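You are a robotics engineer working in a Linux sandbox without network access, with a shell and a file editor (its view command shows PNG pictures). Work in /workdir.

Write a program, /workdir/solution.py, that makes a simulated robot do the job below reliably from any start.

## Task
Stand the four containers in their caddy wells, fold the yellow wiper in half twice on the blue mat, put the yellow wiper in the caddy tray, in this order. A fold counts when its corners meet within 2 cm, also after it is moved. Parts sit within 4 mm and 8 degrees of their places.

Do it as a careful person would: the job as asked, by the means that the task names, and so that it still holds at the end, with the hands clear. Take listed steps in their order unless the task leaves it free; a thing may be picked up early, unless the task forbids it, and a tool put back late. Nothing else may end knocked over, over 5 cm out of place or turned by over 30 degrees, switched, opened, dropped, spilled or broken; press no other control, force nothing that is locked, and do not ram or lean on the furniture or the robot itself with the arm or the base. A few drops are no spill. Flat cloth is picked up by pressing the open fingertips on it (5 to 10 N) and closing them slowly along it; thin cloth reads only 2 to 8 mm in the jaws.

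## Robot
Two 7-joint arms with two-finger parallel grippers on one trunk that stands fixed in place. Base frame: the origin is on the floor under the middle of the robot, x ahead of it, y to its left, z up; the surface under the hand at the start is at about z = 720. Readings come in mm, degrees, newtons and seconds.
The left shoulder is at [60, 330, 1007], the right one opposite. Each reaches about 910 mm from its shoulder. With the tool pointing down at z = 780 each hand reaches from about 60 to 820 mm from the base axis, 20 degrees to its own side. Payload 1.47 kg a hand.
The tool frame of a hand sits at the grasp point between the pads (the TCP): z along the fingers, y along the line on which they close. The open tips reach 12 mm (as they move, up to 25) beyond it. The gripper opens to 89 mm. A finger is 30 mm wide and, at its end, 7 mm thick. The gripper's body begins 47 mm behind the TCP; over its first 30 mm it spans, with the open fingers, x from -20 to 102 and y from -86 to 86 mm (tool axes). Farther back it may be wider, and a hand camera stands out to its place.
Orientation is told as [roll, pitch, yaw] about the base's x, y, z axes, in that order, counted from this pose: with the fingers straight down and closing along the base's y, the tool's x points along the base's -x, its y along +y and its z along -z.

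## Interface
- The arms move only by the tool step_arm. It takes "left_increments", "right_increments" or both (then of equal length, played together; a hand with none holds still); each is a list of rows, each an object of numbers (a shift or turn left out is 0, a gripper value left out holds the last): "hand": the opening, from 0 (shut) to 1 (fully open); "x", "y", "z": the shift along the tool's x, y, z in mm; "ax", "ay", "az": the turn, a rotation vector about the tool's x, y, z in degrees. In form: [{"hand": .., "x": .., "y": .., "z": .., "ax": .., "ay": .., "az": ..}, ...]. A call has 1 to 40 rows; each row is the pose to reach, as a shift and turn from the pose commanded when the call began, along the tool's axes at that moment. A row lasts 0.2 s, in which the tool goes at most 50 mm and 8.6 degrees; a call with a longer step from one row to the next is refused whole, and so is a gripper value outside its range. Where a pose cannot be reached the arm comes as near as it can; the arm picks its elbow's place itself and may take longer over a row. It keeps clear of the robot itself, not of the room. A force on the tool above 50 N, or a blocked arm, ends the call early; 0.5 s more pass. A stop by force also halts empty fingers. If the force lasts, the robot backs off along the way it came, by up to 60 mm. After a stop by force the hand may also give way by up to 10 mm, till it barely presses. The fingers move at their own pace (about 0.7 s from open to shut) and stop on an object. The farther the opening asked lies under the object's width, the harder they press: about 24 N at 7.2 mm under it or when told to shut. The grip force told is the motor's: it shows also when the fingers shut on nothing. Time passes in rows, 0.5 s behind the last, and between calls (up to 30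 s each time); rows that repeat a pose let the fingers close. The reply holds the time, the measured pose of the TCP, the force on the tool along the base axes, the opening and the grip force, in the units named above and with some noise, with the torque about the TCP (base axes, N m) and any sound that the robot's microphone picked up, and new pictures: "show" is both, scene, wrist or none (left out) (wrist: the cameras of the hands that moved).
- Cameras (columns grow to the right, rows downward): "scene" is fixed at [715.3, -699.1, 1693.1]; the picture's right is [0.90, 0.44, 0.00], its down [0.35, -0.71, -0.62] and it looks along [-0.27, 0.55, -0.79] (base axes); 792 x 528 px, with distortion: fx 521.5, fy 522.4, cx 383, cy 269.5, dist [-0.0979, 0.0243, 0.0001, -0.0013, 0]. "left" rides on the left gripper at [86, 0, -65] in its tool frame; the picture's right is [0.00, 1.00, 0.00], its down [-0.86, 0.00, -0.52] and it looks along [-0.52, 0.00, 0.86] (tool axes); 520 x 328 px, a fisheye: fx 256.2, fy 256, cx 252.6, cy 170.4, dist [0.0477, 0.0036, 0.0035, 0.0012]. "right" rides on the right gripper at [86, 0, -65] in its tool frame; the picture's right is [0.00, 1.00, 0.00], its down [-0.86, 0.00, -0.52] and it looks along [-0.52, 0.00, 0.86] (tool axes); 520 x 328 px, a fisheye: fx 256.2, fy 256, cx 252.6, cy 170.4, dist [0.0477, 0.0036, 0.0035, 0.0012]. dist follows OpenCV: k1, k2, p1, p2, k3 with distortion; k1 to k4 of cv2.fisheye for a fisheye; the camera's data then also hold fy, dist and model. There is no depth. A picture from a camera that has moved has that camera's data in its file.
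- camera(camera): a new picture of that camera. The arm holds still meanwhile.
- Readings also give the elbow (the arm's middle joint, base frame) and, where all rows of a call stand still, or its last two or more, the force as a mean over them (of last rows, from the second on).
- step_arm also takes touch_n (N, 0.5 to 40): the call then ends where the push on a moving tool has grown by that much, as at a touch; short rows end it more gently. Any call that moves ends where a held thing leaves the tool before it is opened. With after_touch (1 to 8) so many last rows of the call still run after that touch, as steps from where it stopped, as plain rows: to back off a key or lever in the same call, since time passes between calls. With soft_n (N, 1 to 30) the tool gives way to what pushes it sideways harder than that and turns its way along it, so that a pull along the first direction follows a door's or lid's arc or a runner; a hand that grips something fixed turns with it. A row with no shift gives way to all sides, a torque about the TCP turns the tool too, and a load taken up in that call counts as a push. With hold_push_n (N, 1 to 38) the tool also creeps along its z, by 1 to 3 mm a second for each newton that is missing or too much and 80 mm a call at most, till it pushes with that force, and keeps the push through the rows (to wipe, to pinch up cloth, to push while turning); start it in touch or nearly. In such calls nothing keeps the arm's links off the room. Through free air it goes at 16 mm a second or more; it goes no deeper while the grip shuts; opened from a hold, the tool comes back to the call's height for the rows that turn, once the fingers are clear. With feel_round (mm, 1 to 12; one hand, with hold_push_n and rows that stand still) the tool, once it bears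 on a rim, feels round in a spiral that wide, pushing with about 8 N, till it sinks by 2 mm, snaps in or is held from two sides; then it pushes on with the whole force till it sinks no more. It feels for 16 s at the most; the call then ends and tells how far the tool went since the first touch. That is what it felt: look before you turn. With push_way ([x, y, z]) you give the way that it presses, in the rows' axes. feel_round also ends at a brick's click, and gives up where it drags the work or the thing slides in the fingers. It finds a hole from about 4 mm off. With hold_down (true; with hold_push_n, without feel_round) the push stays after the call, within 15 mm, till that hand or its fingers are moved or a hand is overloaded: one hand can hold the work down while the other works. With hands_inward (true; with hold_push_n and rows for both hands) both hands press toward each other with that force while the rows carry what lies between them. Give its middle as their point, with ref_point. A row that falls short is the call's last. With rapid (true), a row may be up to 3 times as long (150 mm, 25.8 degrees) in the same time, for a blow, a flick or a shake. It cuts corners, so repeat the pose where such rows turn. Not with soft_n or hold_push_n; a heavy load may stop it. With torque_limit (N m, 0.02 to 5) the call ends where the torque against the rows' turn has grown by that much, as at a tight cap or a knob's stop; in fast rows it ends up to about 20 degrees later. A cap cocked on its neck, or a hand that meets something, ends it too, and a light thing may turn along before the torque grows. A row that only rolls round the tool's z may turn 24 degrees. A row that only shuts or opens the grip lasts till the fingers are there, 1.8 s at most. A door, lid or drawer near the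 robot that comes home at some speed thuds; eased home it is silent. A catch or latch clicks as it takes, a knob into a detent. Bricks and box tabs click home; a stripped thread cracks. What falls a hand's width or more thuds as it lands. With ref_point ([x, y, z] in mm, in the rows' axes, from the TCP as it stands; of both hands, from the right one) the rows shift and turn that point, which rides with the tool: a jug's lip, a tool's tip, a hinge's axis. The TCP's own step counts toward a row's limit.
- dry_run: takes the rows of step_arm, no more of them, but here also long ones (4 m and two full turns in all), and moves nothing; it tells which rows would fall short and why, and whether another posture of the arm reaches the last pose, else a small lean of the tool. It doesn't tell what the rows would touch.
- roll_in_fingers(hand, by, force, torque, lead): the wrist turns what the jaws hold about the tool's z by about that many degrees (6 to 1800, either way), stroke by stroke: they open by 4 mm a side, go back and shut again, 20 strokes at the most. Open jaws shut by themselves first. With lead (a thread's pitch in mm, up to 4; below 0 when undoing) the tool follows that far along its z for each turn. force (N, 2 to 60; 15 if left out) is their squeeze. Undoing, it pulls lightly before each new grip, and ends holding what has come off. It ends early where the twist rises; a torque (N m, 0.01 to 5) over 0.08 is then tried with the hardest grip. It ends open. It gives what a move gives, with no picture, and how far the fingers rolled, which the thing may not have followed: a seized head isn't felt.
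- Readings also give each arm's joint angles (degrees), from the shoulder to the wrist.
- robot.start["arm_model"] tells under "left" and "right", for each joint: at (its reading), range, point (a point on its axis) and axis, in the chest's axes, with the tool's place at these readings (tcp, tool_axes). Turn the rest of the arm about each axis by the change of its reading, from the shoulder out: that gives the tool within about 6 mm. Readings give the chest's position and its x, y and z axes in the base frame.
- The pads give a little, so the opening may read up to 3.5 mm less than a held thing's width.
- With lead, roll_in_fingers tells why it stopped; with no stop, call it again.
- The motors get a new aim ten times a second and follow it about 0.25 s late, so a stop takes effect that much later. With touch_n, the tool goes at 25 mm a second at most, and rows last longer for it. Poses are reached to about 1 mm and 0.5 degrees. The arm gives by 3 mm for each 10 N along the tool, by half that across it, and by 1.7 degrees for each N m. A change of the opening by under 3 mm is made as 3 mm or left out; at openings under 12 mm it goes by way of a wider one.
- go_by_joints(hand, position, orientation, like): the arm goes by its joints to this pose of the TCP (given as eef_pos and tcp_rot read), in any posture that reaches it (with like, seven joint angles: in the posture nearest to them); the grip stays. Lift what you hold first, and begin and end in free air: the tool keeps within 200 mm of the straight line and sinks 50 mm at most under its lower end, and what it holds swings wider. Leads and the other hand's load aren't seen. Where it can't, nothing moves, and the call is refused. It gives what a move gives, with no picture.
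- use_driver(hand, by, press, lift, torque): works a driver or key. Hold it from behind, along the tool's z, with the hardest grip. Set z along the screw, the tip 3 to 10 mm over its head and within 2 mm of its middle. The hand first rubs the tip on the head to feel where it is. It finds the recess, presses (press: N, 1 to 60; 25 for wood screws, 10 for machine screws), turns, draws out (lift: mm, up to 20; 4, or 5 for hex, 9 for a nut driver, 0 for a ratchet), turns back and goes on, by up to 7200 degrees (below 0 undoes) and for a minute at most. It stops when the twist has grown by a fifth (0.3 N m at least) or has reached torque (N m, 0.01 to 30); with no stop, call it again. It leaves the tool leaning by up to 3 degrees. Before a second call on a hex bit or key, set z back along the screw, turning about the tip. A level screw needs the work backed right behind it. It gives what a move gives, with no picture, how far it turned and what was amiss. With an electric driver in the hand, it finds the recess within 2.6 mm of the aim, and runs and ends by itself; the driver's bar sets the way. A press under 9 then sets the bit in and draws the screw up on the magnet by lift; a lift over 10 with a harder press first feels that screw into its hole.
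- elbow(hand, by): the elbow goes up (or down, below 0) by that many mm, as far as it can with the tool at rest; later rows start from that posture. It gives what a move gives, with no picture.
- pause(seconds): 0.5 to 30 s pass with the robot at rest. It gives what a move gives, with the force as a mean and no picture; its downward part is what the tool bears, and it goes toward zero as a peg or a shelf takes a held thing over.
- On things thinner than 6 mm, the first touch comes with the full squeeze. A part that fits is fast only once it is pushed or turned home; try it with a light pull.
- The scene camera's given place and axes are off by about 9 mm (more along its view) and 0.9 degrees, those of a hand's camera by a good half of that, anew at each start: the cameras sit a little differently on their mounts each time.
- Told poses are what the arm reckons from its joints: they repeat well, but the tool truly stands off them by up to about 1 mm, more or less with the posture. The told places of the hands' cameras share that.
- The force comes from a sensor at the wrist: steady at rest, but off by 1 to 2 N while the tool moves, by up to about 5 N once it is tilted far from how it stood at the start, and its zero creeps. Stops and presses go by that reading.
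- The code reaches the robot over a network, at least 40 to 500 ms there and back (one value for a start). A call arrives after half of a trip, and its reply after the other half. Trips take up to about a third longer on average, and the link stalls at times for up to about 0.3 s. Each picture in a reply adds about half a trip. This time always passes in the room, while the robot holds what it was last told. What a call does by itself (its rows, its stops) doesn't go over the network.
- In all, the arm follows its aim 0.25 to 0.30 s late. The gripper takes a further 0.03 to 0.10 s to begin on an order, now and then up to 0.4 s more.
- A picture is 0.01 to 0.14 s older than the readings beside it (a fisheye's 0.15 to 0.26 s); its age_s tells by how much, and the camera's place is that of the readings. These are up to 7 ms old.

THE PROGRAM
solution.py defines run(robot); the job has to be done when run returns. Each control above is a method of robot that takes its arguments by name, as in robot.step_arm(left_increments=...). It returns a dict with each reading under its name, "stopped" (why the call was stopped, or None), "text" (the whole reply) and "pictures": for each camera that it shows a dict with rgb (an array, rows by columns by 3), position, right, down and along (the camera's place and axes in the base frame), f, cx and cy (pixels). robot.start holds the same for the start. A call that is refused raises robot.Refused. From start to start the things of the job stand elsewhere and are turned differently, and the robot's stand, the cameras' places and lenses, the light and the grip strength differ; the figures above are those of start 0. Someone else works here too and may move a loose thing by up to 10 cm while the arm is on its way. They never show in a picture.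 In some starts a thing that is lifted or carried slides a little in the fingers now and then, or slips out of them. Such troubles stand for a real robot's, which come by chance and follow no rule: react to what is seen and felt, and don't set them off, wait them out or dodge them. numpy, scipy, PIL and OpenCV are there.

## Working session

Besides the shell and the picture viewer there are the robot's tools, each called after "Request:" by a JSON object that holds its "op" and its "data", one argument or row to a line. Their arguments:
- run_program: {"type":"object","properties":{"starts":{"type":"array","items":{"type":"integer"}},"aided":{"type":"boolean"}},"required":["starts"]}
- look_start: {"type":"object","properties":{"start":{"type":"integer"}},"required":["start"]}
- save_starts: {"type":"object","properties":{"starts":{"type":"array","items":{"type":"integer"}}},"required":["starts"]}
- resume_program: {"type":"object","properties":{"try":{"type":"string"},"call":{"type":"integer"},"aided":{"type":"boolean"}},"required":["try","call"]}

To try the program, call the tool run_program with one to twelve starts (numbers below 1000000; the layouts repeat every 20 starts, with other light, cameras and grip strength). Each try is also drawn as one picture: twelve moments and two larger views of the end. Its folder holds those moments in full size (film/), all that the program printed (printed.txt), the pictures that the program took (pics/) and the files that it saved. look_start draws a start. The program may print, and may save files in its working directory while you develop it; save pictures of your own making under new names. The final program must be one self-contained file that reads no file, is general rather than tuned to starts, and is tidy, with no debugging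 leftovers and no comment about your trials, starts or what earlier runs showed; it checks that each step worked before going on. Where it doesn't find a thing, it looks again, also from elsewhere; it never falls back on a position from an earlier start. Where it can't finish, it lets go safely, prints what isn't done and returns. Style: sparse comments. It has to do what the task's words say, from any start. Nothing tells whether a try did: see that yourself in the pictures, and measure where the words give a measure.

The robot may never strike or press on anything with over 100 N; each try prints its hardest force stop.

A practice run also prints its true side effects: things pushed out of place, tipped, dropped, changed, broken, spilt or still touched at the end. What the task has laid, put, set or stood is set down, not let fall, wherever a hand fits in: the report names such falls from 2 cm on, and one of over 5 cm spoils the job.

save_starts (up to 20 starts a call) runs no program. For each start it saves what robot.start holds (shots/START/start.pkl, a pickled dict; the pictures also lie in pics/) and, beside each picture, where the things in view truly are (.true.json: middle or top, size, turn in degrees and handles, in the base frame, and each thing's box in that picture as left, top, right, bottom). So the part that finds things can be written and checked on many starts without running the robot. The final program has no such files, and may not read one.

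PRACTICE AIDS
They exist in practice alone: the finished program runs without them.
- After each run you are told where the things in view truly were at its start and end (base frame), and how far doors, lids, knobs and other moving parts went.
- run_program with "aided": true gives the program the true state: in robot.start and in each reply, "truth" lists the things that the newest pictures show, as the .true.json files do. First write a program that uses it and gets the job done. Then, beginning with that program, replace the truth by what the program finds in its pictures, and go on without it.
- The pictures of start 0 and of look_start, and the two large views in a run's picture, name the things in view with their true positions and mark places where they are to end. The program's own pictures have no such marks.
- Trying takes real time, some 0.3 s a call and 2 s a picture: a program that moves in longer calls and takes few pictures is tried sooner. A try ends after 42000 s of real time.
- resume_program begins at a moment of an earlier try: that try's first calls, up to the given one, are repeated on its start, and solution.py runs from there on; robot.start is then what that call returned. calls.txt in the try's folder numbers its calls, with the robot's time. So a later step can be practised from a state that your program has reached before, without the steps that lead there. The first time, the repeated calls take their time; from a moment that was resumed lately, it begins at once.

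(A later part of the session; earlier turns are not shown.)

```bash
cd /workdir && cat src/p3_bench.py
```

```text
# ---------------------------------------------------------------- the bench

TRAVEL_Z = 900.0
CONTAINER_TRIES = 9


def hand_boxes(opening, load=None):
    """The hand and its load as boxes in the tool frame (lower and upper corners, y mirrored)."""
    gap = opening / 2
    boxes = [[(-15, gap, -12), (15, gap + 12, 25)], [(-17, gap, -47), (17, gap + 34, -12)],
             [(-20, 0, -150), (20, 86, -47)], [(20, 0, -110), (102, 35, -47)], [(-55, 0, -260), (50, 50, -58)]]
    if load:
        boxes.append([(-0.85 * load.radius, 0, -20), (0.85 * load.radius, load.radius, load.grasp)])
    return np.array(boxes, float)


def container_points(container, foot, axis=UP):
    """Points all over a container."""
    side = unit(np.cross(axis, [0.0, 1.0, 0.0] if axis[2] > 0.5 else UP))
    ring = heading(np.arange(0, 360, 36)).T @ np.array([side, np.cross(axis, side)])
    body = 90 if container is RINSE else container.height
    rings = [(h, container.radius) for h in np.linspace(10, body, 5)] + [(container.height, 2.0), container.lid[:2]]
    return np.concatenate([foot + h * axis + r * ring for h, r in rings])


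class Bench:
    """What is known of the work place, and the looks that tell it."""

    def __init__(self, robot):
        self.robot = robot
        self.arms = Arms(robot)
        self.mounts = {h: np.zeros(6) for h in HANDS}
        self.middle = None
        self.caddy = None
        self.standing = {}
        self.lying = {}
        self.seated = set()
        self.heap = np.zeros((0, 2))

    def look(self, hand):
        reply = self.robot.camera(camera=hand)
        keep(hand, reply, self.mounts[hand])  #D
        return View(reply["pictures"][hand], self.mounts[hand])

    def look_from(self, poses):
        self.arms.rise(poses, TRAVEL_Z)
        self.arms.move(poses, rest=2, opening=JAW_SPAN, speed=240)
        return {hand: self.look(hand) for hand in poses}

    def well(self, container):
        return self.caddy[:2] + turned(container.well, self.caddy[2])

    def survey(self, shift):
        """Calibrate the hand cameras and find the mat, the caddy and the things on the mat."""
        self.arms.park(HANDS)
        middle = 470 + shift
        for _ in range(2):
            over = middle
            first = self.look_from({h: view_pose([over + 50, 320 * SIDE[h]], 380, 180) for h in HANDS})
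            middle = find_mat(first.values())
            if abs(middle - over) < 55:
                break
        caddy, share = find_caddy(first["right"], [middle - 40, -320], (120, 220))
        if share < 0.4:
            raise Trouble("the caddy was not found")
        views = {h: [first[h]] for h in HANDS}
        for yaw in (90, 270):
            side = heading(yaw)
            seen = self.look_from({"left": view_pose([middle - 20, 300] - 40 * side, 340, yaw),
                                   "right": view_pose(caddy[:2] + [70, 0] - 25 * side, 260, yaw, 15)})
            for hand in HANDS:
                views[hand].append(seen[hand])
        self.mounts, self.middle, self.caddy = calibrate(views, middle, caddy)
        note("survey", self.mounts, self.middle, self.caddy)  #D
        self.note_containers(views["left"] + views["right"][:1], CONTAINERS, [self.middle, 250], (215, 450))
        self.note_heap([views["left"][0], views["right"][0]])

    def note_containers(self, views, containers, centre, half, least=0.6):
        found = []
        for container in containers:
            spot, fit = find_upright(views, container, centre, half)
            note("  see", container.name, spot, round(fit, 2), off(container, spot))  #D
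            if fit > least:
                self.standing[container] = spot
                self.lying.pop(container, None)
                found.append(container)
        return found

    def note_lying(self, view, container, centre, half, least=0.75):
        middle, angle, fit = find_lying([view], container, centre, half)
        note("  lying?", container.name, middle, angle, round(fit, 2), off(container, middle))  #D
        if fit > least:
            self.lying[container] = middle, angle
        return fit > least

    def note_heap(self, views):
        grid = plane_grid([self.middle, 0], (230, 450), 12.0)
        covered = sum(v.sample(colour_maps(v)["yellow"], lift(grid, MAT_Z + 15)) for v in views) > 0.6
        self.heap = grid[ndimage.binary_opening(covered, np.ones((2, 2)))]

    def obstacles(self, but=None):
        """Points on everything that stands on the mat."""
        found = [lift(self.heap, MAT_Z + 53), caddy_rims(self.caddy)[0]]
        found += [container_points(c, lift(spot, MAT_Z)) for c, spot in self.standing.items() if c is not but]
        found += [container_points(c, lift(self.well(c), CADDY_FLOOR)) for c in self.seated if c is not but]
        for container, (middle, angle) in self.lying.items():
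            if container is not but:
                foot = lift(middle - heading(angle) * container.height / 2, self.ground(middle) + container.radius)
                found.append(container_points(container, foot, lift(heading(angle), 0)))
        return np.concatenate(found)

    def in_tray(self, spot, margin=0.0):
        return np.all(np.abs(turned(spot - self.caddy[:2], -self.caddy[2])) < TRAY_HALF - margin, -1)

    def ground(self, spot):
        return CADDY_FLOOR if self.in_tray(spot) else MAT_Z

    def clearance(self, poses, opening, obstacles, load=None):
        """The gap that the hand keeps at each pose; a gap along the tool counts threefold."""
        poses = np.array(poses, float)
        axes = Rotation.from_euler("xyz", poses[:, :2:-1], degrees=True).as_matrix() * [-1, 1, -1]
        near = obstacles[norm(obstacles[:, None, :2] - poses[::4, :2]).min(1) < 260]
        local = (near - poses[:, None, :3]) @ axes
        local[..., 1] = np.abs(local[..., 1])
        least = np.full(len(poses), 100.0)
        for low, high in hand_boxes(opening, load):
            least = np.minimum(least, norm((local - np.clip(local, low, high)) * [1, 1, 3]).min(1, initial=100))
            corners = np.array(list(itertools.product((low[0], high[0]), (-high[1], high[1]), (low[2], high[2]))))
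            corners = corners @ axes.transpose(0, 2, 1) + poses[:, None, :3]
            least = np.minimum(least, (self.far_limit(corners[..., 2]) - corners[..., 0]).min(1))
        return least

    def far_limit(self, z):
        """What stands behind the mat leans away from it."""
        return self.middle + MAT_DEPTH / 2 + 8 + 0.33 * (z - MAT_Z)

    def on_mat(self, spot, margin):
        return np.abs(spot[..., 0] - self.middle) < MAT_DEPTH / 2 - margin


class Containers:
    """Stands the containers in their wells; what only the left hand reaches is first set down for the right."""

    def __init__(self, bench):
        self.bench, self.arms = bench, bench.arms
        self.gripped = None
        self.tries = dict.fromkeys(CONTAINERS, 0)
        self.lost = {c for c in CONTAINERS if c not in bench.standing}

    @staticmethod
    def opening(container):
        return min(2 * container.radius + 24, JAW_SPAN)

    def best_grasp(self, hand, container, spot, prefer):
        """The pose and clearance of the best grasp at a spot, or None where the hand does not reach."""
        poses = [Pose(*spot, MAT_Z + container.grasp, yaw) for yaw in np.arange(0, 360, 10.0)]
        poses = [p for p in poses if reachable(hand, p, turn=140) and reachable(hand, p._replace(z=TRAVEL_Z))]
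        if not poses:
            return None
        gaps = self.bench.clearance(poses, self.opening(container), self.bench.obstacles(container))
        best = np.argmax(np.minimum(gaps, 22) - 0.02 * np.abs(wrap(np.array([p.yaw for p in poses]) - prefer)))
        return poses[best], gaps[best]

    def choose_hand(self, container):
        """The right hand where it has a good grasp, else the hand with the better one."""
        spot = self.bench.standing[container]
        grasps = {h: self.best_grasp(h, container, spot, 270 if h == "right" else 180) for h in HANDS}
        options = [(min(g[1], 10) + (h == "right"), h) for h, g in grasps.items() if g]
        return max(options, default=(-100, "left"))

    def view_of(self, spot, yaw):
        """A view from beside a spot, by a hand that gets there."""
        options = [(h, view_pose(spot - 80 * heading(a), 330, a)) for a in (yaw, 180, 240, 120) for h in HANDS]
        hand, pose = max(options, key=lambda o: min(reach_margin(*o), 30, 150 - abs(wrist_turn(*o))) + 5 * (o[1].yaw == yaw)
                         + SIDE[o[0]] * spot[1] / 1000)
        self.arms.park([h for h in HANDS if h != hand])
        return self.bench.look_from({hand: within_reach(hand, pose)})[hand]

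    def search(self, container):
        """Look for a container from more and more places, and from nearer by at whatever resembles it."""
        bench = self.bench
        last = bench.standing.pop(container, bench.lying.pop(container, [(0, 300)])[0])
        places = itertools.product(sorted((300, 60, -300, 500, -150), key=lambda y: abs(y - last[1])), (180, 250, 110))
        for y, yaw in sorted(places, key=lambda place: (place[1] // 70 + 1 + self.tries[container] // 2) % 3):
            centre = np.array([bench.middle - 40, y])
            view = self.view_of(centre, yaw)
            if self.is_seated(view, container):
                bench.seated.add(container)
                return
            spot, fit = max(find_upright([view], container, [bench.middle + 30, y], (250, 400)),
                            find_lying([view], container, [bench.middle + 30, y], (240, 330))[::2], key=lambda f: f[1])
            if fit > 0.5:
                view = self.view_of(spot, 235 if yaw == 180 else 180)
                upright = find_upright([view], container, spot, 110)[1]
                if (bench.note_lying(view, container, spot, 110, max(0.75, upright + 0.1))
                        or bench.note_containers([view], [container], spot, 110)):
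                    return
        raise Trouble(f"the {container.name} was not found")

    def is_seated(self, view, container):
        well = self.bench.well(container)
        spot, fit = find_upright([view], container._replace(bands=container.bands[1:]), well, 12, CADDY_FLOOR)
        note("  seated?", container.name, spot - well, round(fit, 2))  #D
        return fit > 0.6 and norm(spot - well) < 9

    def aim(self, hand, container):
        """Bring the open hand over the container, looking again on the way; gives the grasp."""
        bench, arms = self.bench, self.arms
        arms.park([h for h in HANDS if h != hand])
        arms.rise([hand], TRAVEL_Z)
        for _ in range(4):
            known = bench.standing[container]
            prefer = (270 if hand == "right" else 180) + (0, -60, 40, -110)[self.tries[container] % 4]
            plan = self.best_grasp(hand, container, known, prefer)
            if not plan:
                break
            grasp = plan[0]
            arms.rise([hand], TRAVEL_Z)
            arms.go({hand: grasp._replace(z=TRAVEL_Z)}, opening=JAW_SPAN, rest=2, speed=240)
            view = bench.look(hand)
            for other, spot in list(bench.standing.items()):
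                if other is not container and norm(spot - known) < 220:
                    bench.note_containers([view], [other], spot, 110, least=0.85)
            spot, fit = find_upright([view], container, known, 120)
            note("  over", container.name, spot, round(fit, 2), off(container, spot))  #D
            if fit < (0.35 if norm(spot - known) < 8 else 0.6):
                break
            bench.standing[container] = spot
            if norm(spot - known) > 12:
                continue
            grasp = grasp._replace(x=spot[0], y=spot[1])
            gap = bench.clearance([grasp], self.opening(container), bench.obstacles(container))[0]
            if gap < min(4, plan[1] - 3):
                continue
            arms.go({hand: grasp._replace(z=MAT_Z + container.height + 30)}, opening=self.opening(container), rest=2)
            near = bench.look(hand)
            spot, fit = find_upright([near], container, grasp[:2], 16)
            note("  near", container.name, spot, round(fit, 2), off(container, spot), "yaw", grasp.yaw, "gap", gap)  #D
            if norm(spot - grasp[:2]) < (8 if fit > 0.6 else 4) and fit > 0.35:
                bench.standing[container] = spot
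                return grasp._replace(x=spot[0], y=spot[1])
        raise Trouble(f"the {container.name} is not where it was seen")

    def holds(self, hand, container):
        return abs(self.arms.width(hand) - 2 * container.radius + 2) < 4.5

    def bands(self, hand, container):
        """The colours down the near side of the held container, 1 mm apart."""
        position, axes = self.arms.frame(hand)
        ring = container.radius * heading(np.arange(-30, 31, 10)).T
        depths = np.arange(container.height) + container.grasp - container.height
        view = self.bench.look(hand)
        return np.log(view.sample(view.rgb, position + np.array([lift(ring, d) for d in depths]) @ axes.T).mean(1) + 15)

    def sag(self, hand, container):
        """How far the container has slid down in the fingers since they took it."""
        now, count = self.bands(hand, container), container.height - 50
        changes = [now[shift:shift + count] - self.gripped[:count] for shift in range(46)]
        sag = np.argmin([np.abs(change - change.mean(0)).mean() for change in changes])
        note("  sag", sag)  #D
        return sag

    def pick(self, hand, container):
        grasp = self.aim(hand, container)
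        self.arms.go({hand: grasp._replace(z=self.arms.pose(hand).z)})
        if self.arms.move({hand: grasp}, speed=25, touch_n=5):
            raise Trouble(f"the hand met something over the {container.name}")
        self.arms.grip([hand], 2 * container.radius - 9)
        note("  grip", hand, self.arms.width(hand), self.arms.read(hand, "gripper_force"), self.arms.read(hand, "force"))  #D
        if not self.holds(hand, container):
            raise Trouble(f"the {container.name} is not in the fingers")
        self.gripped = self.bands(hand, container)

    def route(self, hand, container, goal, heights):
        """The lowest and shortest clear way to a pose over the goal, as poses to pass."""
        start, obstacles = self.arms.pose(hand), self.bench.obstacles(container)
        yaws = np.array([start.yaw, wound(hand, goal).yaw])
        ends = np.array([start[:2], goal[:2]])
        vias = plane_grid([self.bench.middle, ends[:, 1].mean()], (180, 300), 30.0).reshape(-1, 2)
        vias = np.vstack([ends.mean(0), vias[np.argsort(norm(vias - ends[0]) + norm(vias - ends[1]))[:120]]])
        share = np.linspace(0, 1, 16)[:, None]
        for foot in heights:
            z = foot + container.grasp
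            tight = self.bench.clearance([Pose(*p, z, yaw) for p, yaw in zip(ends, yaws)], 2 * container.radius,
                                         obstacles, container).min()
            for via, turn in itertools.product(vias, (0.5, 1, 0)):
                corners = np.array([Pose(*ends[0], z, yaws[0]), Pose(*via, z, yaws[0] + turn * (yaws[1] - yaws[0])),
                                    Pose(*ends[1], z, yaws[1])])
                poses = np.vstack([a + (b - a) * share for a, b in zip(corners, corners[1:])])
                if (reachable(hand, Pose(*corners[1])) and self.bench.clearance(
                        poses, 2 * container.radius, obstacles, container).min() > np.clip(tight - 2, 3, 14)):
                    return [Pose(*c) for c in corners]
        raise Trouble(f"there is no clear way for the {container.name}")

    def carry(self, hand, container, goal, heights):
        way = self.route(hand, container, goal, heights)
        note("  route", np.round(way).tolist())  #D
        for pose, speed in zip(way, (80, 160, 160)):
            self.arms.go({hand: pose}, speed=speed)
            self.bench.standing[container] = np.array(pose[:2])
            if not self.holds(hand, container) or pose is way[0] and self.sag(hand, container) > 12:
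                raise Trouble(f"the {container.name} slipped")

    def free_spot(self, hand, container):
        """A clear place on the mat, near the hand, where the right hand can take the container."""
        bench, here = self.bench, np.array(self.arms.pose(hand)[:2])
        obstacles = bench.obstacles(container)
        spots = plane_grid([bench.middle, 0], (165, 330), 15.0).reshape(-1, 2)
        room = norm(spots[:, None] - obstacles[:, :2]).min(1) - container.radius
        room[bench.in_tray(spots)] = 0
        cost = norm(spots - here) + 0.5 * spots[:, 1] + 8 * np.maximum(70 - room, 0)
        for k in np.argsort(cost):
            taken = self.best_grasp("right", container, spots[k], 270) if room[k] > 20 else None
            if taken and taken[1] > 15 and reach_margin("right", taken[0]._replace(z=TRAVEL_Z)) > 30:
                put = self.best_grasp(hand, container, spots[k], self.arms.pose(hand).yaw)
                if put and put[1] > 15:
                    return put[0]
        raise Trouble("there is no free place on the mat")

    def let_go(self, hand, container):
        self.arms.grip([hand], self.opening(container) - 8)
        self.arms.rise([hand], TRAVEL_Z, speed=150)

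    def set_down(self, hand, container):
        goal = self.free_spot(hand, container)
        self.carry(hand, container, goal, MAT_Z + np.array([18, 62, 160]))
        if self.arms.pose(hand).z > goal.z + 50:
            self.arms.move({hand: goal._replace(z=goal.z + 45)}, speed=100)
        touched = self.arms.feel_down(hand, goal.z - 8, 3)
        note("  set", touched, self.arms.pose(hand).z - goal.z, self.arms.read(hand, "force"))  #D
        self.let_go(hand, container)

    def seat_pose(self, container):
        bench = self.bench
        poses = [Pose(*bench.well(container), CADDY_FLOOR + container.grasp, bench.caddy[2] + yaw) for yaw in (270, 90)]
        gaps = bench.clearance(poses, self.opening(container) - 8, bench.obstacles(container))
        return poses[int(gaps[0] < min(gaps[1], 8))]

    def check_caddy(self, view):
        caddy, share = fit_caddy([view], self.bench.caddy)
        note("  caddy", caddy - self.bench.caddy, share)  #D
        if share < 0.25:
            caddy, share = find_caddy(view, self.bench.caddy[:2], 110)
        moved = share >= 0.3 and norm(caddy[:2] - self.bench.caddy[:2]) + 2.5 * abs(caddy[2] - self.bench.caddy[2]) > 2
        if moved:
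            self.bench.caddy = caddy
        return moved

    def insert(self, container):
        """Lower the held container into its well; tells whether it went down to the floor."""
        arms = self.arms
        for _ in range(3):
            seat = self.seat_pose(container)
            self.carry("right", container, seat, WELL_TOP + np.array([28, 130]))
            arms.go({"right": seat._replace(z=seat.z + 55)}, speed=100, rest=2)
            if not self.check_caddy(self.bench.look("right")):
                break
        arms.feel_down("right", seat.z + 36, 3, 25)
        arms.move({"right": seat._replace(z=arms.pose("right").z)})
        touched = arms.move({"right": seat._replace(z=seat.z - 5)}, speed=14, touch_n=4)
        note("  down", bool(touched), np.array(arms.pose("right")) - seat, arms.read("right", "force"))  #D
        for radius in (4, 8, None):
            if not self.holds("right", container):
                raise Trouble(f"the {container.name} slipped")
            short = arms.pose("right").z - seat.z
            if short < 14 or short - self.sag("right", container) < 14:
                return True
            if radius:
                arms.send({"right": [{"z": 0.0}] * 2}, hold_push_n=8, feel_round=radius)
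                note("  feel", np.array(arms.pose("right")) - seat, arms.state["text"][-300:])  #D
        return False

    def raising(self, container, middle, angle):
        """Poses that take a lying container with a slanted hand, turn it upright and set it down."""
        ground = self.bench.ground(middle)
        length = min(0.57 * container.height, 62) + 31 - container.radius
        take = Pose(*(middle + heading(angle) * (length - container.height / 2)), ground + 31, angle, 45)
        high = take._replace(z=ground + length + 30)
        return [take, high, high._replace(pitch=0), high._replace(pitch=-45), take._replace(z=ground + length, pitch=-45)]

    def can_raise(self, hand, container, middle, angle):
        bench, poses = self.bench, self.raising(container, middle, angle)
        return (not bench.in_tray(middle, -60) and bench.on_mat(np.array(poses[0][:2]), 45)
                and all(reachable(hand, p, 30, 125) for p in poses + [poses[0]._replace(z=TRAVEL_Z)])
                and bench.clearance(poses, JAW_SPAN, bench.obstacles(container)).min() > 15)

    def look_at_lying(self, container):
        """The hand that reaches the lying container, and its grasp from above after a look from there."""
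        bench = self.bench
        for _ in range(3):
            middle, angle = bench.lying[container]
            options = [(h, Pose(*middle, bench.ground(middle) + 28, angle + turn)) for h in HANDS for turn in (0, 180)]
            options = [o for o in options if reachable(*o) and reachable(o[0], o[1]._replace(z=TRAVEL_Z))]
            if not options:
                break
            gaps = bench.clearance([p for _, p in options], self.opening(container), bench.obstacles(container))
            hand, grasp = options[np.argmax(np.minimum(gaps, 15) + 0.02 * np.array([reach_margin(*o) for o in options]))]
            self.arms.park([h for h in HANDS if h != hand])
            view = bench.look_from({hand: grasp._replace(z=TRAVEL_Z)})[hand]
            if not bench.note_lying(view, container, middle, 120):
                break
            seen, heads = bench.lying[container]
            if norm(seen - middle) < 15 and abs(wrap(heads - angle)) < 15:
                return hand, Pose(*seen, grasp.z, grasp.yaw + wrap(heads - angle))
        raise Trouble(f"the {container.name} cannot be taken where it lies")

    def take_lying(self, hand, container, grasp):
        self.arms.go({hand: grasp._replace(z=TRAVEL_Z)}, opening=self.opening(container))
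        self.arms.go({hand: grasp._replace(z=grasp.z + 70)}, speed=120)
        self.arms.feel_down(hand, grasp.z, 5, 25)
        self.arms.grip([hand], 2 * container.radius - 9)
        if not self.holds(hand, container):
            raise Trouble(f"the {container.name} is not in the fingers")

    def lay_for_raising(self, hand, container, grasp):
        """Move a lying container to where a slanted hand has room for it."""
        bench = self.bench
        middle, angle = bench.lying[container]
        spots = plane_grid([bench.middle, 0], (150, 510), 30.0).reshape(-1, 2)
        spots = spots[norm(spots[:, None] - bench.obstacles(container)[:, :2]).min(1) > 95]
        for spot, heads in itertools.product(spots[np.argsort(norm(spots - middle))], (90, 270, 135, 225, 180)):
            goal = Pose(*spot, MAT_Z + 28, grasp.yaw + heads - angle)
            if reachable(hand, goal._replace(z=TRAVEL_Z), 25) and self.can_raise(hand, container, spot, heads):
                break
        else:
            raise Trouble(f"there is no room to stand the {container.name} up")
        self.take_lying(hand, container, grasp)
        for pose in (self.arms.pose(hand)._replace(z=TRAVEL_Z), goal._replace(z=TRAVEL_Z), goal._replace(z=goal.z + 25)):
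            self.arms.go({hand: pose}, speed=130)
        self.arms.feel_down(hand, goal.z - 3, 3)
        self.let_go(hand, container)
        bench.lying[container] = spot, heads

    def stand_up(self, container):
        bench, arms = self.bench, self.arms
        for _ in range(3):
            hand, grasp = self.look_at_lying(container)
            hands = [h for h in (hand, *HANDS) if self.can_raise(h, container, *bench.lying[container])]
            if hands:
                break
            self.lay_for_raising(hand, container, grasp)
        else:
            raise Trouble(f"the {container.name} cannot be stood up")
        hand = hands[0]
        take, *turn, put = self.raising(container, *bench.lying[container])
        arms.park([h for h in HANDS if h != hand])
        self.take_lying(hand, container, take)
        for pose in turn:
            arms.go({hand: pose}, speed=80)
        arms.feel_down(hand, put.z - 10, 3)
        arms.grip([hand], self.opening(container))
        arms.move({hand: Pose(*(put[:2] - 60 * heading(put.yaw)), put.z + 60, *put[3:])}, speed=80)
        arms.park([hand])
        del bench.lying[container]
        bench.standing[container] = put[:2] + (31 - container.radius) * heading(put.yaw)

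    def stand(self, container):
        bench = self.bench
        if self.choose_hand(container)[1] == "left":
            self.pick("left", container)
            self.set_down("left", container)
        self.pick("right", container)
        if not self.insert(container):
            self.set_down("right", container)
            raise Trouble(f"the {container.name} did not go into its well")
        self.let_go("right", container)
        bench.standing.pop(container)
        bench.seated.add(container)

    def confirm(self):
        """Look at the wells, from a second side too where a container does not show."""
        bench = self.bench
        doubtful = set(bench.seated)
        for spot, yaw in (((0, 10), 270), ((20, -40), 90), ((190, 0), 180)):
            if doubtful:
                pose = view_pose(bench.caddy[:2] + turned(spot, bench.caddy[2]), 370, yaw, 15)
                view = bench.look_from({"right": pose})["right"]
                self.check_caddy(view)
                doubtful = {c for c in doubtful if not self.is_seated(view, c)}
        bench.seated -= doubtful

    def empty_hands(self):
        """Set down what a hand still holds, where it is, and come clear."""
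        arms = self.arms
        for hand in HANDS:
            if arms.width(hand) > 15 and arms.read(hand, "gripper_force") > 5:
                arms.feel_down(hand, MAT_Z + 28, 3, 25)
            arms.grip([hand], min(arms.width(hand) + 18, JAW_SPAN))
        arms.rise(HANDS, TRAVEL_Z, speed=100)

    def run(self):
        bench, tries = self.bench, self.tries
        while True:
            left = [c for c in CONTAINERS if c not in bench.seated and tries[c] < CONTAINER_TRIES]
            if not left:
                self.confirm()
                self.lost = {c for c in CONTAINERS if c not in bench.seated and tries[c] < CONTAINER_TRIES}
                if not self.lost:
                    return
                continue
            container = left[0]
            try:
                for container in left:
                    if container in self.lost:
                        self.search(container)
                        self.lost.remove(container)
                    if container in bench.lying:
                        self.stand_up(container)
                left = [c for c in left if c in bench.standing]
                if left:
                    container = max(left, key=lambda c: min(self.choose_hand(c)[0], 6) - tries[c] // 3)
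                    note("STAND", container.name, self.arms.state["t"])  #D
                    self.stand(container)
                    tries[container] += 1
            except Trouble as trouble:
                note("TROUBLE", str(trouble)[:90], np.array(self.arms.pose("left")), np.array(self.arms.pose("right")), self.arms.state["t"])  #D
                tries[container] += 1
                self.lost.add(container)
                self.empty_hands()
```

```bash
cd /workdir && sed -n 1,330p src/p4_cloth.py
```

```text
# ---------------------------------------------------------------- the wiper

PINCH_OPENING, ONE_LAYER = 44.0, 2.9
HANG_HEIGHT = 312.0
SPREAD_ROUNDS, FOLD_TRIES = 12, 6

# How hanging halves are brushed over the mat and laid down: the way still to go, the height and the fingers' lean.
FIRST_LAY = ((200, 145, 10), (175, 115, 20), (135, 103, 25), (0, 12, 25))

# The fingertips of both hands, on a line that runs from the right to the left one. `left` and `right` are the yaws
# counted from that line, so that 0 and 180 have the cameras face each other; `lean` tips the fingers across the line
# and `splay` toward each other.
Pair = namedtuple("Pair", "x y line gap height left right lean splay", defaults=(0.0, 0.0))

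# A place to take the wiper: `out` points away from the cloth, `belief` is how likely it is one of its own corners.
Hold = namedtuple("Hold", "tip out depth belief")


def pair_poses(pair):
    poses = {}
    for hand in HANDS:
        out = SIDE[hand] * heading(pair.line)
        upright = over_mat(pair[:2] + pair.gap / 2 * out, pair.height, pair.line + getattr(pair, hand))
        poses[hand] = tilted(upright, pair.lean * heading(pair.line - 90) - pair.splay * out)
    return poses


def pair_of(left, right):
    middle, across = (fingertips(left) + fingertips(right)) / 2, (fingertips(left) - fingertips(right))[:2]
    line = wrap(bearing(across) - 90) + 90
    return Pair(*middle[:2], line, norm(across), middle[2] - MAT_Z, left.yaw - line, right.yaw - line)


def shifted(pair, ahead, **changes):
    """The pair, moved across its line."""
    x, y = np.array(pair[:2]) + ahead * heading(pair.line - 90)
    return pair._replace(x=x, y=y, **changes)


def splay_for(gap):
    return 0.3 * max(236 - gap, 0)


def hands_apart(poses):
    """Whether two upright hands, each taken as four discs, keep clear of each other and of the other arm."""
    for hand, other in itertools.permutations(HANDS):
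        arm = np.linspace(SHOULDER[other][:2], poses[other][:2], 20)
        if norm(arm - poses[hand][:2]).min() < 0.6 * (arm_span(other, poses[other]) - 350):
            return False
    centres, radii = np.array([(0, 0), (-68, 0), (0, 62), (0, -62)]), np.array([60, 44, 30, 30])
    left, right = (pose[:2] + turned(centres, pose.yaw) for pose in poses.values())
    return (norm(left[:, None] - right) > radii[:, None] + radii).all()


class Wiper:
    """Looks at the wiper and handles it with one hand or both."""

    def __init__(self, bench):
        self.bench, self.arms = bench, bench.arms
        self.spot = bench.heap.mean(0) if len(bench.heap) else np.array([bench.middle, 0.0])
        self.near_edge = bench.middle - MAT_DEPTH / 2
        bench.heap = np.zeros((0, 2))

    @property
    def lane(self):
        """The y at which the open wiper lies clear of the caddy."""
        return max(0.0, self.bench.caddy[1] + 340)

    def look(self, hands=HANDS):
        """The wiper's outline, from over its middle."""
        elsewhere = [np.array([self.bench.middle - 30, y]) for y in (-250, 300, 30)]
        for attempt in range(7):
            options = [(h, view_pose(self.spot, 400 + 10 * attempt, yaw)) for h in hands for yaw in (180, 150, 210)]
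            hand, pose = max(options, key=lambda o: min(reach_margin(*o), 40) - 0.1 * abs(o[1].yaw - 180) - SIDE[o[0]])
            self.make_room([h for h in HANDS if h != hand], self.spot[1])
            view = self.bench.look_from({hand: within_reach(hand, pose)})[hand]
            try:
                outline = Outline(view, self.spot, self.near_edge, self.bench.ground(self.spot) + 2)
            except Trouble:
                if not elsewhere:
                    raise
                self.spot = elsewhere.pop()
                continue
            shift, self.spot = norm(outline.middle - self.spot), outline.middle
            show(outline)  #D
            if shift < 90 and (outline.whole or attempt > 2):
                return outline
        raise Trouble("the wiper cannot be seen whole")

    def make_room(self, hands, y):
        """Take these hands well to their own sides of y."""
        aside = {h: self.arms.pose(h)._replace(x=400, y=y + 350 * SIDE[h], z=980, pitch=0, roll=0) for h in hands
                 if SIDE[h] * (self.arms.pose(h).y - y) < 330}
        self.arms.rise(aside, TRAVEL_Z)
        if aside:
            self.arms.move({h: p._replace(yaw=azimuth(h, p) + 180 + np.clip(wrist_turn(h, p), -110, 110))
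                            for h, p in aside.items()}, speed=240)

    def held(self, hand):
        return 0.7 < self.arms.width(hand) < 16

    def can_touch(self, hand, pose, opening=PINCH_OPENING):
        bench = self.bench
        return (reachable(hand, pose, 8, 150) and pose.x > self.near_edge + 8
                and bench.clearance([pose], opening, bench.obstacles())[0] > 4)

    def can_take(self, pair):
        return all(self.can_touch(h, pose) for h, pose in pair_poses(pair).items())

    def reach_down(self, poses, opening):
        """Bring the fingertips to poses just over the wiper, from above."""
        arms = self.arms
        over = {h: p._replace(z=TRAVEL_Z) for h, p in poses.items()}
        if len(poses) == 2:
            pair = pair_of(*over.values())
            over = pair_poses(pair._replace(gap=max(pair.gap, 250)))
        arms.rise(poses, TRAVEL_Z)
        arms.go({h: within_reach(h, p) for h, p in over.items()}, opening=opening, speed=240)
        arms.go({h: p._replace(z=p.z + 45) for h, p in poses.items()})
        arms.go(poses, speed=90)

    def press(self, hands, push, end=0.0, inward=None):
        """Press the fingertips down and close them slowly; with `inward`, the finger on that side keeps its place."""
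        arms = self.arms
        for _ in range(3):
            start = max(arms.width(h) for h in hands)
            ramp = np.r_[[start] * 4, np.arange(start - 7, max(end, 10) + 3, -7), end]
            rows = {}
            for hand in hands:
                here = arms.pose(hand)
                shifts = (start - np.maximum(ramp, 8))[:, None] / 2 * (np.zeros(2) if inward is None else inward)
                rows[hand] = [arms.rows(hand, [Pose(*(here[:2] + s), *here[2:])], w)[0] for s, w in zip(shifts, ramp)]
            if not arms.send(rows, hold_push_n=push):
                break
        if not end and min(arms.read(h, "gripper_force") for h in hands) < 12:
            arms.grip(hands, 0)
        note("  press", {h: (arms.width(h), float(arms.pose(h).z)) for h in hands})  #D

    def pinch(self, poses, opening=PINCH_OPENING, push=8):
        self.reach_down(poses, opening)
        self.press(poses, push)
        if not all(self.held(h) for h in poses):
            raise Trouble("the fingers gathered no cloth")

    def draw(self, hand, poses, speed=80.0):
        """Move one hand through these poses, holding the wiper."""
        for pose in poses:
            self.arms.go({hand: within_reach(hand, pose)}, speed=speed)
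            if not self.held(hand):
                raise Trouble("the wiper slipped out")

    def pair(self):
        return pair_of(*(self.arms.pose(h) for h in HANDS))

    def sweep(self, pairs, speed=110.0):
        """Move both hands through these places, holding the wiper."""
        tracks = {h: [] for h in HANDS}
        for a, b in zip(np.array(pairs), np.array(pairs[1:])):
            way = Pair(*(b - a))
            turn = max(abs(way.line + way.left), abs(way.line + way.right), abs(way.line)) + norm(way[-2:])
            steps = int(np.ceil(max(norm([way.x, way.y, way.gap, way.height]) / (0.2 * speed), turn / 6, 1)))
            for share in np.linspace(0, 1, steps + 1)[1:]:
                for hand, pose in pair_poses(Pair(*(a + (b - a) * share))).items():
                    tracks[hand].append(within_reach(hand, pose))
        self.spot = np.array(pairs[-1][:2])
        if self.arms.play(tracks) or not all(self.held(h) for h in HANDS):
            raise Trouble("the wiper slipped out")
        if any(norm(self.arms.read(h, "eef_pos") - tracks[h][-1][:3]) > 14 for h in HANDS):
            raise Trouble("the hands fell short")

    def over_the_edge(self, hang, low):
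        """The way down in front of the bench and back over its edge, which wipes out hems and pleats."""
        back = hang._replace(x=self.near_edge - 45, line=90, lean=-22)
        return [back, back._replace(height=low), shifted(back, 150, height=min(low, 70))]

    def release(self, hands, opening=22.0):
        self.arms.grip(hands, opening)
        self.arms.rise(hands, TRAVEL_Z)

    def let_go(self):
        """Draw whatever is still held down onto the mat and open the hands."""
        arms = self.arms
        holding = [h for h in HANDS if self.held(h) and arms.pose(h).z > 790]
        free = [h for h in HANDS if h not in holding]
        if free:
            self.release(free, PINCH_OPENING)
        if holding:
            poses = {h: arms.pose(h) for h in holding}
            middle = np.mean([fingertips(p) for p in poses.values()], 0)
            shift = np.array([min(self.bench.middle, 560), self.lane + 60]) - middle[:2]
            shift = shift * min(1, (middle[2] - MAT_Z) / max(norm(shift), 1))
            self.make_room(free, middle[1] + shift[1] / 2)
            arms.move({h: within_reach(h, Pose(*(p[:2] + shift), 765, *p[3:])) for h, p in poses.items()}, speed=110)
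            self.spot = middle[:2] + shift / 2
            self.release(holding, PINCH_OPENING)
        arms.park(HANDS)


class Spreading:
    """Lays the wiper out. Hung from both hands and drawn onto the mat, it trails a corner for the next round."""

    def __init__(self, wiper):
        self.wiper, self.arms, self.bench = wiper, wiper.arms, wiper.bench
        self.chance = np.random.default_rng(0)
        self.forget()

    def forget(self):
        self.trailing, self.let_go_at, self.bad_spots = np.zeros(2), [], []

    def holds(self, outline):
        """The tips of the outline, and places along it that are no corner."""
        found, points = [], outline.points
        for corner in outline.corners():
            belief = corner.quality
            if self.trailing.any() and corner.tip @ self.trailing > (points @ self.trailing).max() - 18:
                belief = min(belief + 0.4, 1)
            for spot, earlier in self.let_go_at:
                if norm(corner.tip - spot) < 45:
                    belief = 0.25 * belief + 0.65 * earlier
            found.append(Hold(corner.tip, bearing(-corner.legs.sum(0)), 14 + 6 * (1 - corner.quality), belief))
        normals = bearing((np.roll(points, -20, 0) - np.roll(points, 20, 0)).T) - 90
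        found += [Hold(p, out, 24, 0.0) for p, out in zip(points[::45], normals[::45])
                  if outline.at(outline.depth, [p - 24 * heading(out)])[0] > 17]
        return [hold for hold in found if all(norm(hold.tip - spot) > 55 for spot in self.bad_spots)]

    def grips(self, hand, holds):
        """The poses in which this hand can take these holds."""
        poses = [(hold, over_mat(hold.tip - hold.depth * heading(hold.out), 8, hold.out + flip))
                 for hold in holds for flip in (0, 180)]
        return [(hold, wound(hand, pose)) for hold, pose in poses if self.wiper.can_touch(hand, pose)]

    @staticmethod
    def across_the_mat(pair):
        """The pair with its line along y, as far as the wrists can turn along."""
        return pair._replace(line=90, left=np.clip(pair.left, -50, 186), right=np.clip(pair.right, -6, 230))

    @staticmethod
    def way(holds, take):
        """The way along x to lay the wiper so that a corner which is held does not end up turned over."""
        best = max(holds, key=lambda hold: hold.belief)
        return -1 if best.belief > 0.5 and np.sin(np.radians(best.out - take.line)) > 0.25 else 1

    def worth(self, left, right):
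        """How much nearer to lying flat a round with these two holds is likely to bring the wiper."""
        span = left.tip - right.tip
        low, high = sorted([left.belief, right.belief])
        slants = wrap(np.array([left.out - bearing(span), bearing(-span) - right.out]))
        edge = abs(norm(span) - 286) < 20 and np.all(np.abs(slants - 45 * np.sign(slants[0])) < 26)
        again = all(any(norm(hold.tip - spot) < 45 for spot, _ in self.let_go_at) for hold in (left, right))
        second = (low - 0.3) * (2.0 if edge else 0.5) if norm(span) < CLOTH + 12 else 0
        return (high + max(second, 0.05 * low) + 0.2 * edge - 0.5 * again - max(norm(span) - 345, 0) / 100
                - max(200 - norm(span), 0) / 200 + 0.03 * self.chance.normal())

    def choose(self, outline):
        """The best holds and poses for both hands."""
        holds, best = self.holds(outline), (-np.inf, None)
        for (left, left_pose), (right, right_pose) in itertools.product(*(self.grips(h, holds) for h in HANDS)):
            span = np.subtract(left_pose[:2], right_pose[:2])
            score = self.worth(left, right) + 0.15 * unit(span)[1]
            poses = {"left": left_pose, "right": right_pose}
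            if score > best[0] and norm(span) > 145 and span[1] > 190 - 0.8 * norm(span) and hands_apart(poses):
                take = pair_of(left_pose, right_pose)
                twist = np.abs(np.subtract(self.across_the_mat(take), take)[5:]).sum()
                score -= twist / 200 + 0.12 * (self.way((left, right), take) < 0)
                if score > best[0]:
                    best = score, ({"left": left, "right": right}, poses)
        return best[1]

    def take(self, holds, poses):
        """Pinch both holds; tells whether they are worth keeping, which a wad of layers is not."""
        wiper, arms = self.wiper, self.arms
        wiper.reach_down(poses, PINCH_OPENING)
        wiper.press(HANDS, 7)
        for hand, hold in holds.items():
            if arms.width(hand) < 1.3:
                arms.rise([hand], 775, opening=PINCH_OPENING)
                arms.go({hand: over_mat(poses[hand][:2] - 10 * heading(hold.out), 8, poses[hand].yaw)}, speed=60)
                wiper.press([hand], 9)
        thick = [hold.tip for hand, hold in holds.items()
                 if not wiper.held(hand) or arms.width(hand) > ONE_LAYER + 2 * len(self.bad_spots) + 2 * (hold.belief < 0.5)]
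        if thick:
            self.bad_spots += thick
            wiper.release(HANDS, 34)
        return not thick

    def stretch(self, pair):
        """Draw the hands apart till the cloth between them is taut."""
        def pull():
            return (self.arms.read("right", "force") - self.arms.read("left", "force"))[:2] @ heading(pair.line) / 2
        slack = pull()
        while pull() - slack < 0.9 and pair.gap < 385:
            wider = pair._replace(gap=pair.gap + (6 if 245 < pair.gap < 285 else 10))
            self.wiper.sweep([pair, wider], 60)
            pair = wider
        note("  stretch", pair.gap, pull(), slack)  #D
        return pair._replace(gap=pair.gap - 7)

    def hang_and_lay(self, holds):
        """Let the wiper hang taut, then draw it onto the mat."""
        wiper = self.wiper
        take = wiper.pair()
        high = take._replace(x=np.clip(take.x, 400, 560), height=190, gap=take.gap - 15, splay=splay_for(take.gap - 15))
        hang = self.across_the_mat(high)._replace(x=min(high.x, 500), y=wiper.lane, height=HANG_HEIGHT)
        wiper.sweep([take, take._replace(height=50, splay=high.splay), high, hang], 130)
        hang = self.stretch(hang)
        peek("hang")  #D
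        whole_edge = min(hold.belief for hold in holds.values()) > 0.5 and 245 < hang.gap < 285
        upper_face = self.way(holds.values(), take)
        way = 1 if whole_edge else upper_face
        note("  way", way, upper_face)  #D
        end = hang._replace(y=hang.y + max(hang.gap - 270, 0) / 2, splay=splay_for(hang.gap), height=20)
        if way > 0:
            path = wiper.over_the_edge(end._replace(height=HANG_HEIGHT), 120)
            end = end._replace(x=min(wiper.near_edge + 310, 705))
        else:
            end = end._replace(x=max(wiper.near_edge + 38, 295))
            path = [shifted(end, 330, height=296), shifted(end, 290, height=272), shifted(end, 17, height=24)]
        wiper.sweep([hang, *path, end])
        self.arms.grip(HANDS, 11 + max(self.arms.width(h) for h in HANDS))
        clear = pair_poses(shifted(end, 24 * way, gap=end.gap + 48, height=12))
        self.arms.move({h: within_reach(h, pose) for h, pose in clear.items()}, speed=40)
        wiper.release(HANDS, 34)
        wiper.spot = np.array(shifted(end, -way * 125)[:2])
        self.forget()
        self.trailing = np.array([-way, 0])
        self.let_go_at = [(pose[:2], holds[h].belief * (1 if way == upper_face else 0.3)) for h, pose in pair_poses(end).items()]

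    def toss(self, outline, toward):
```

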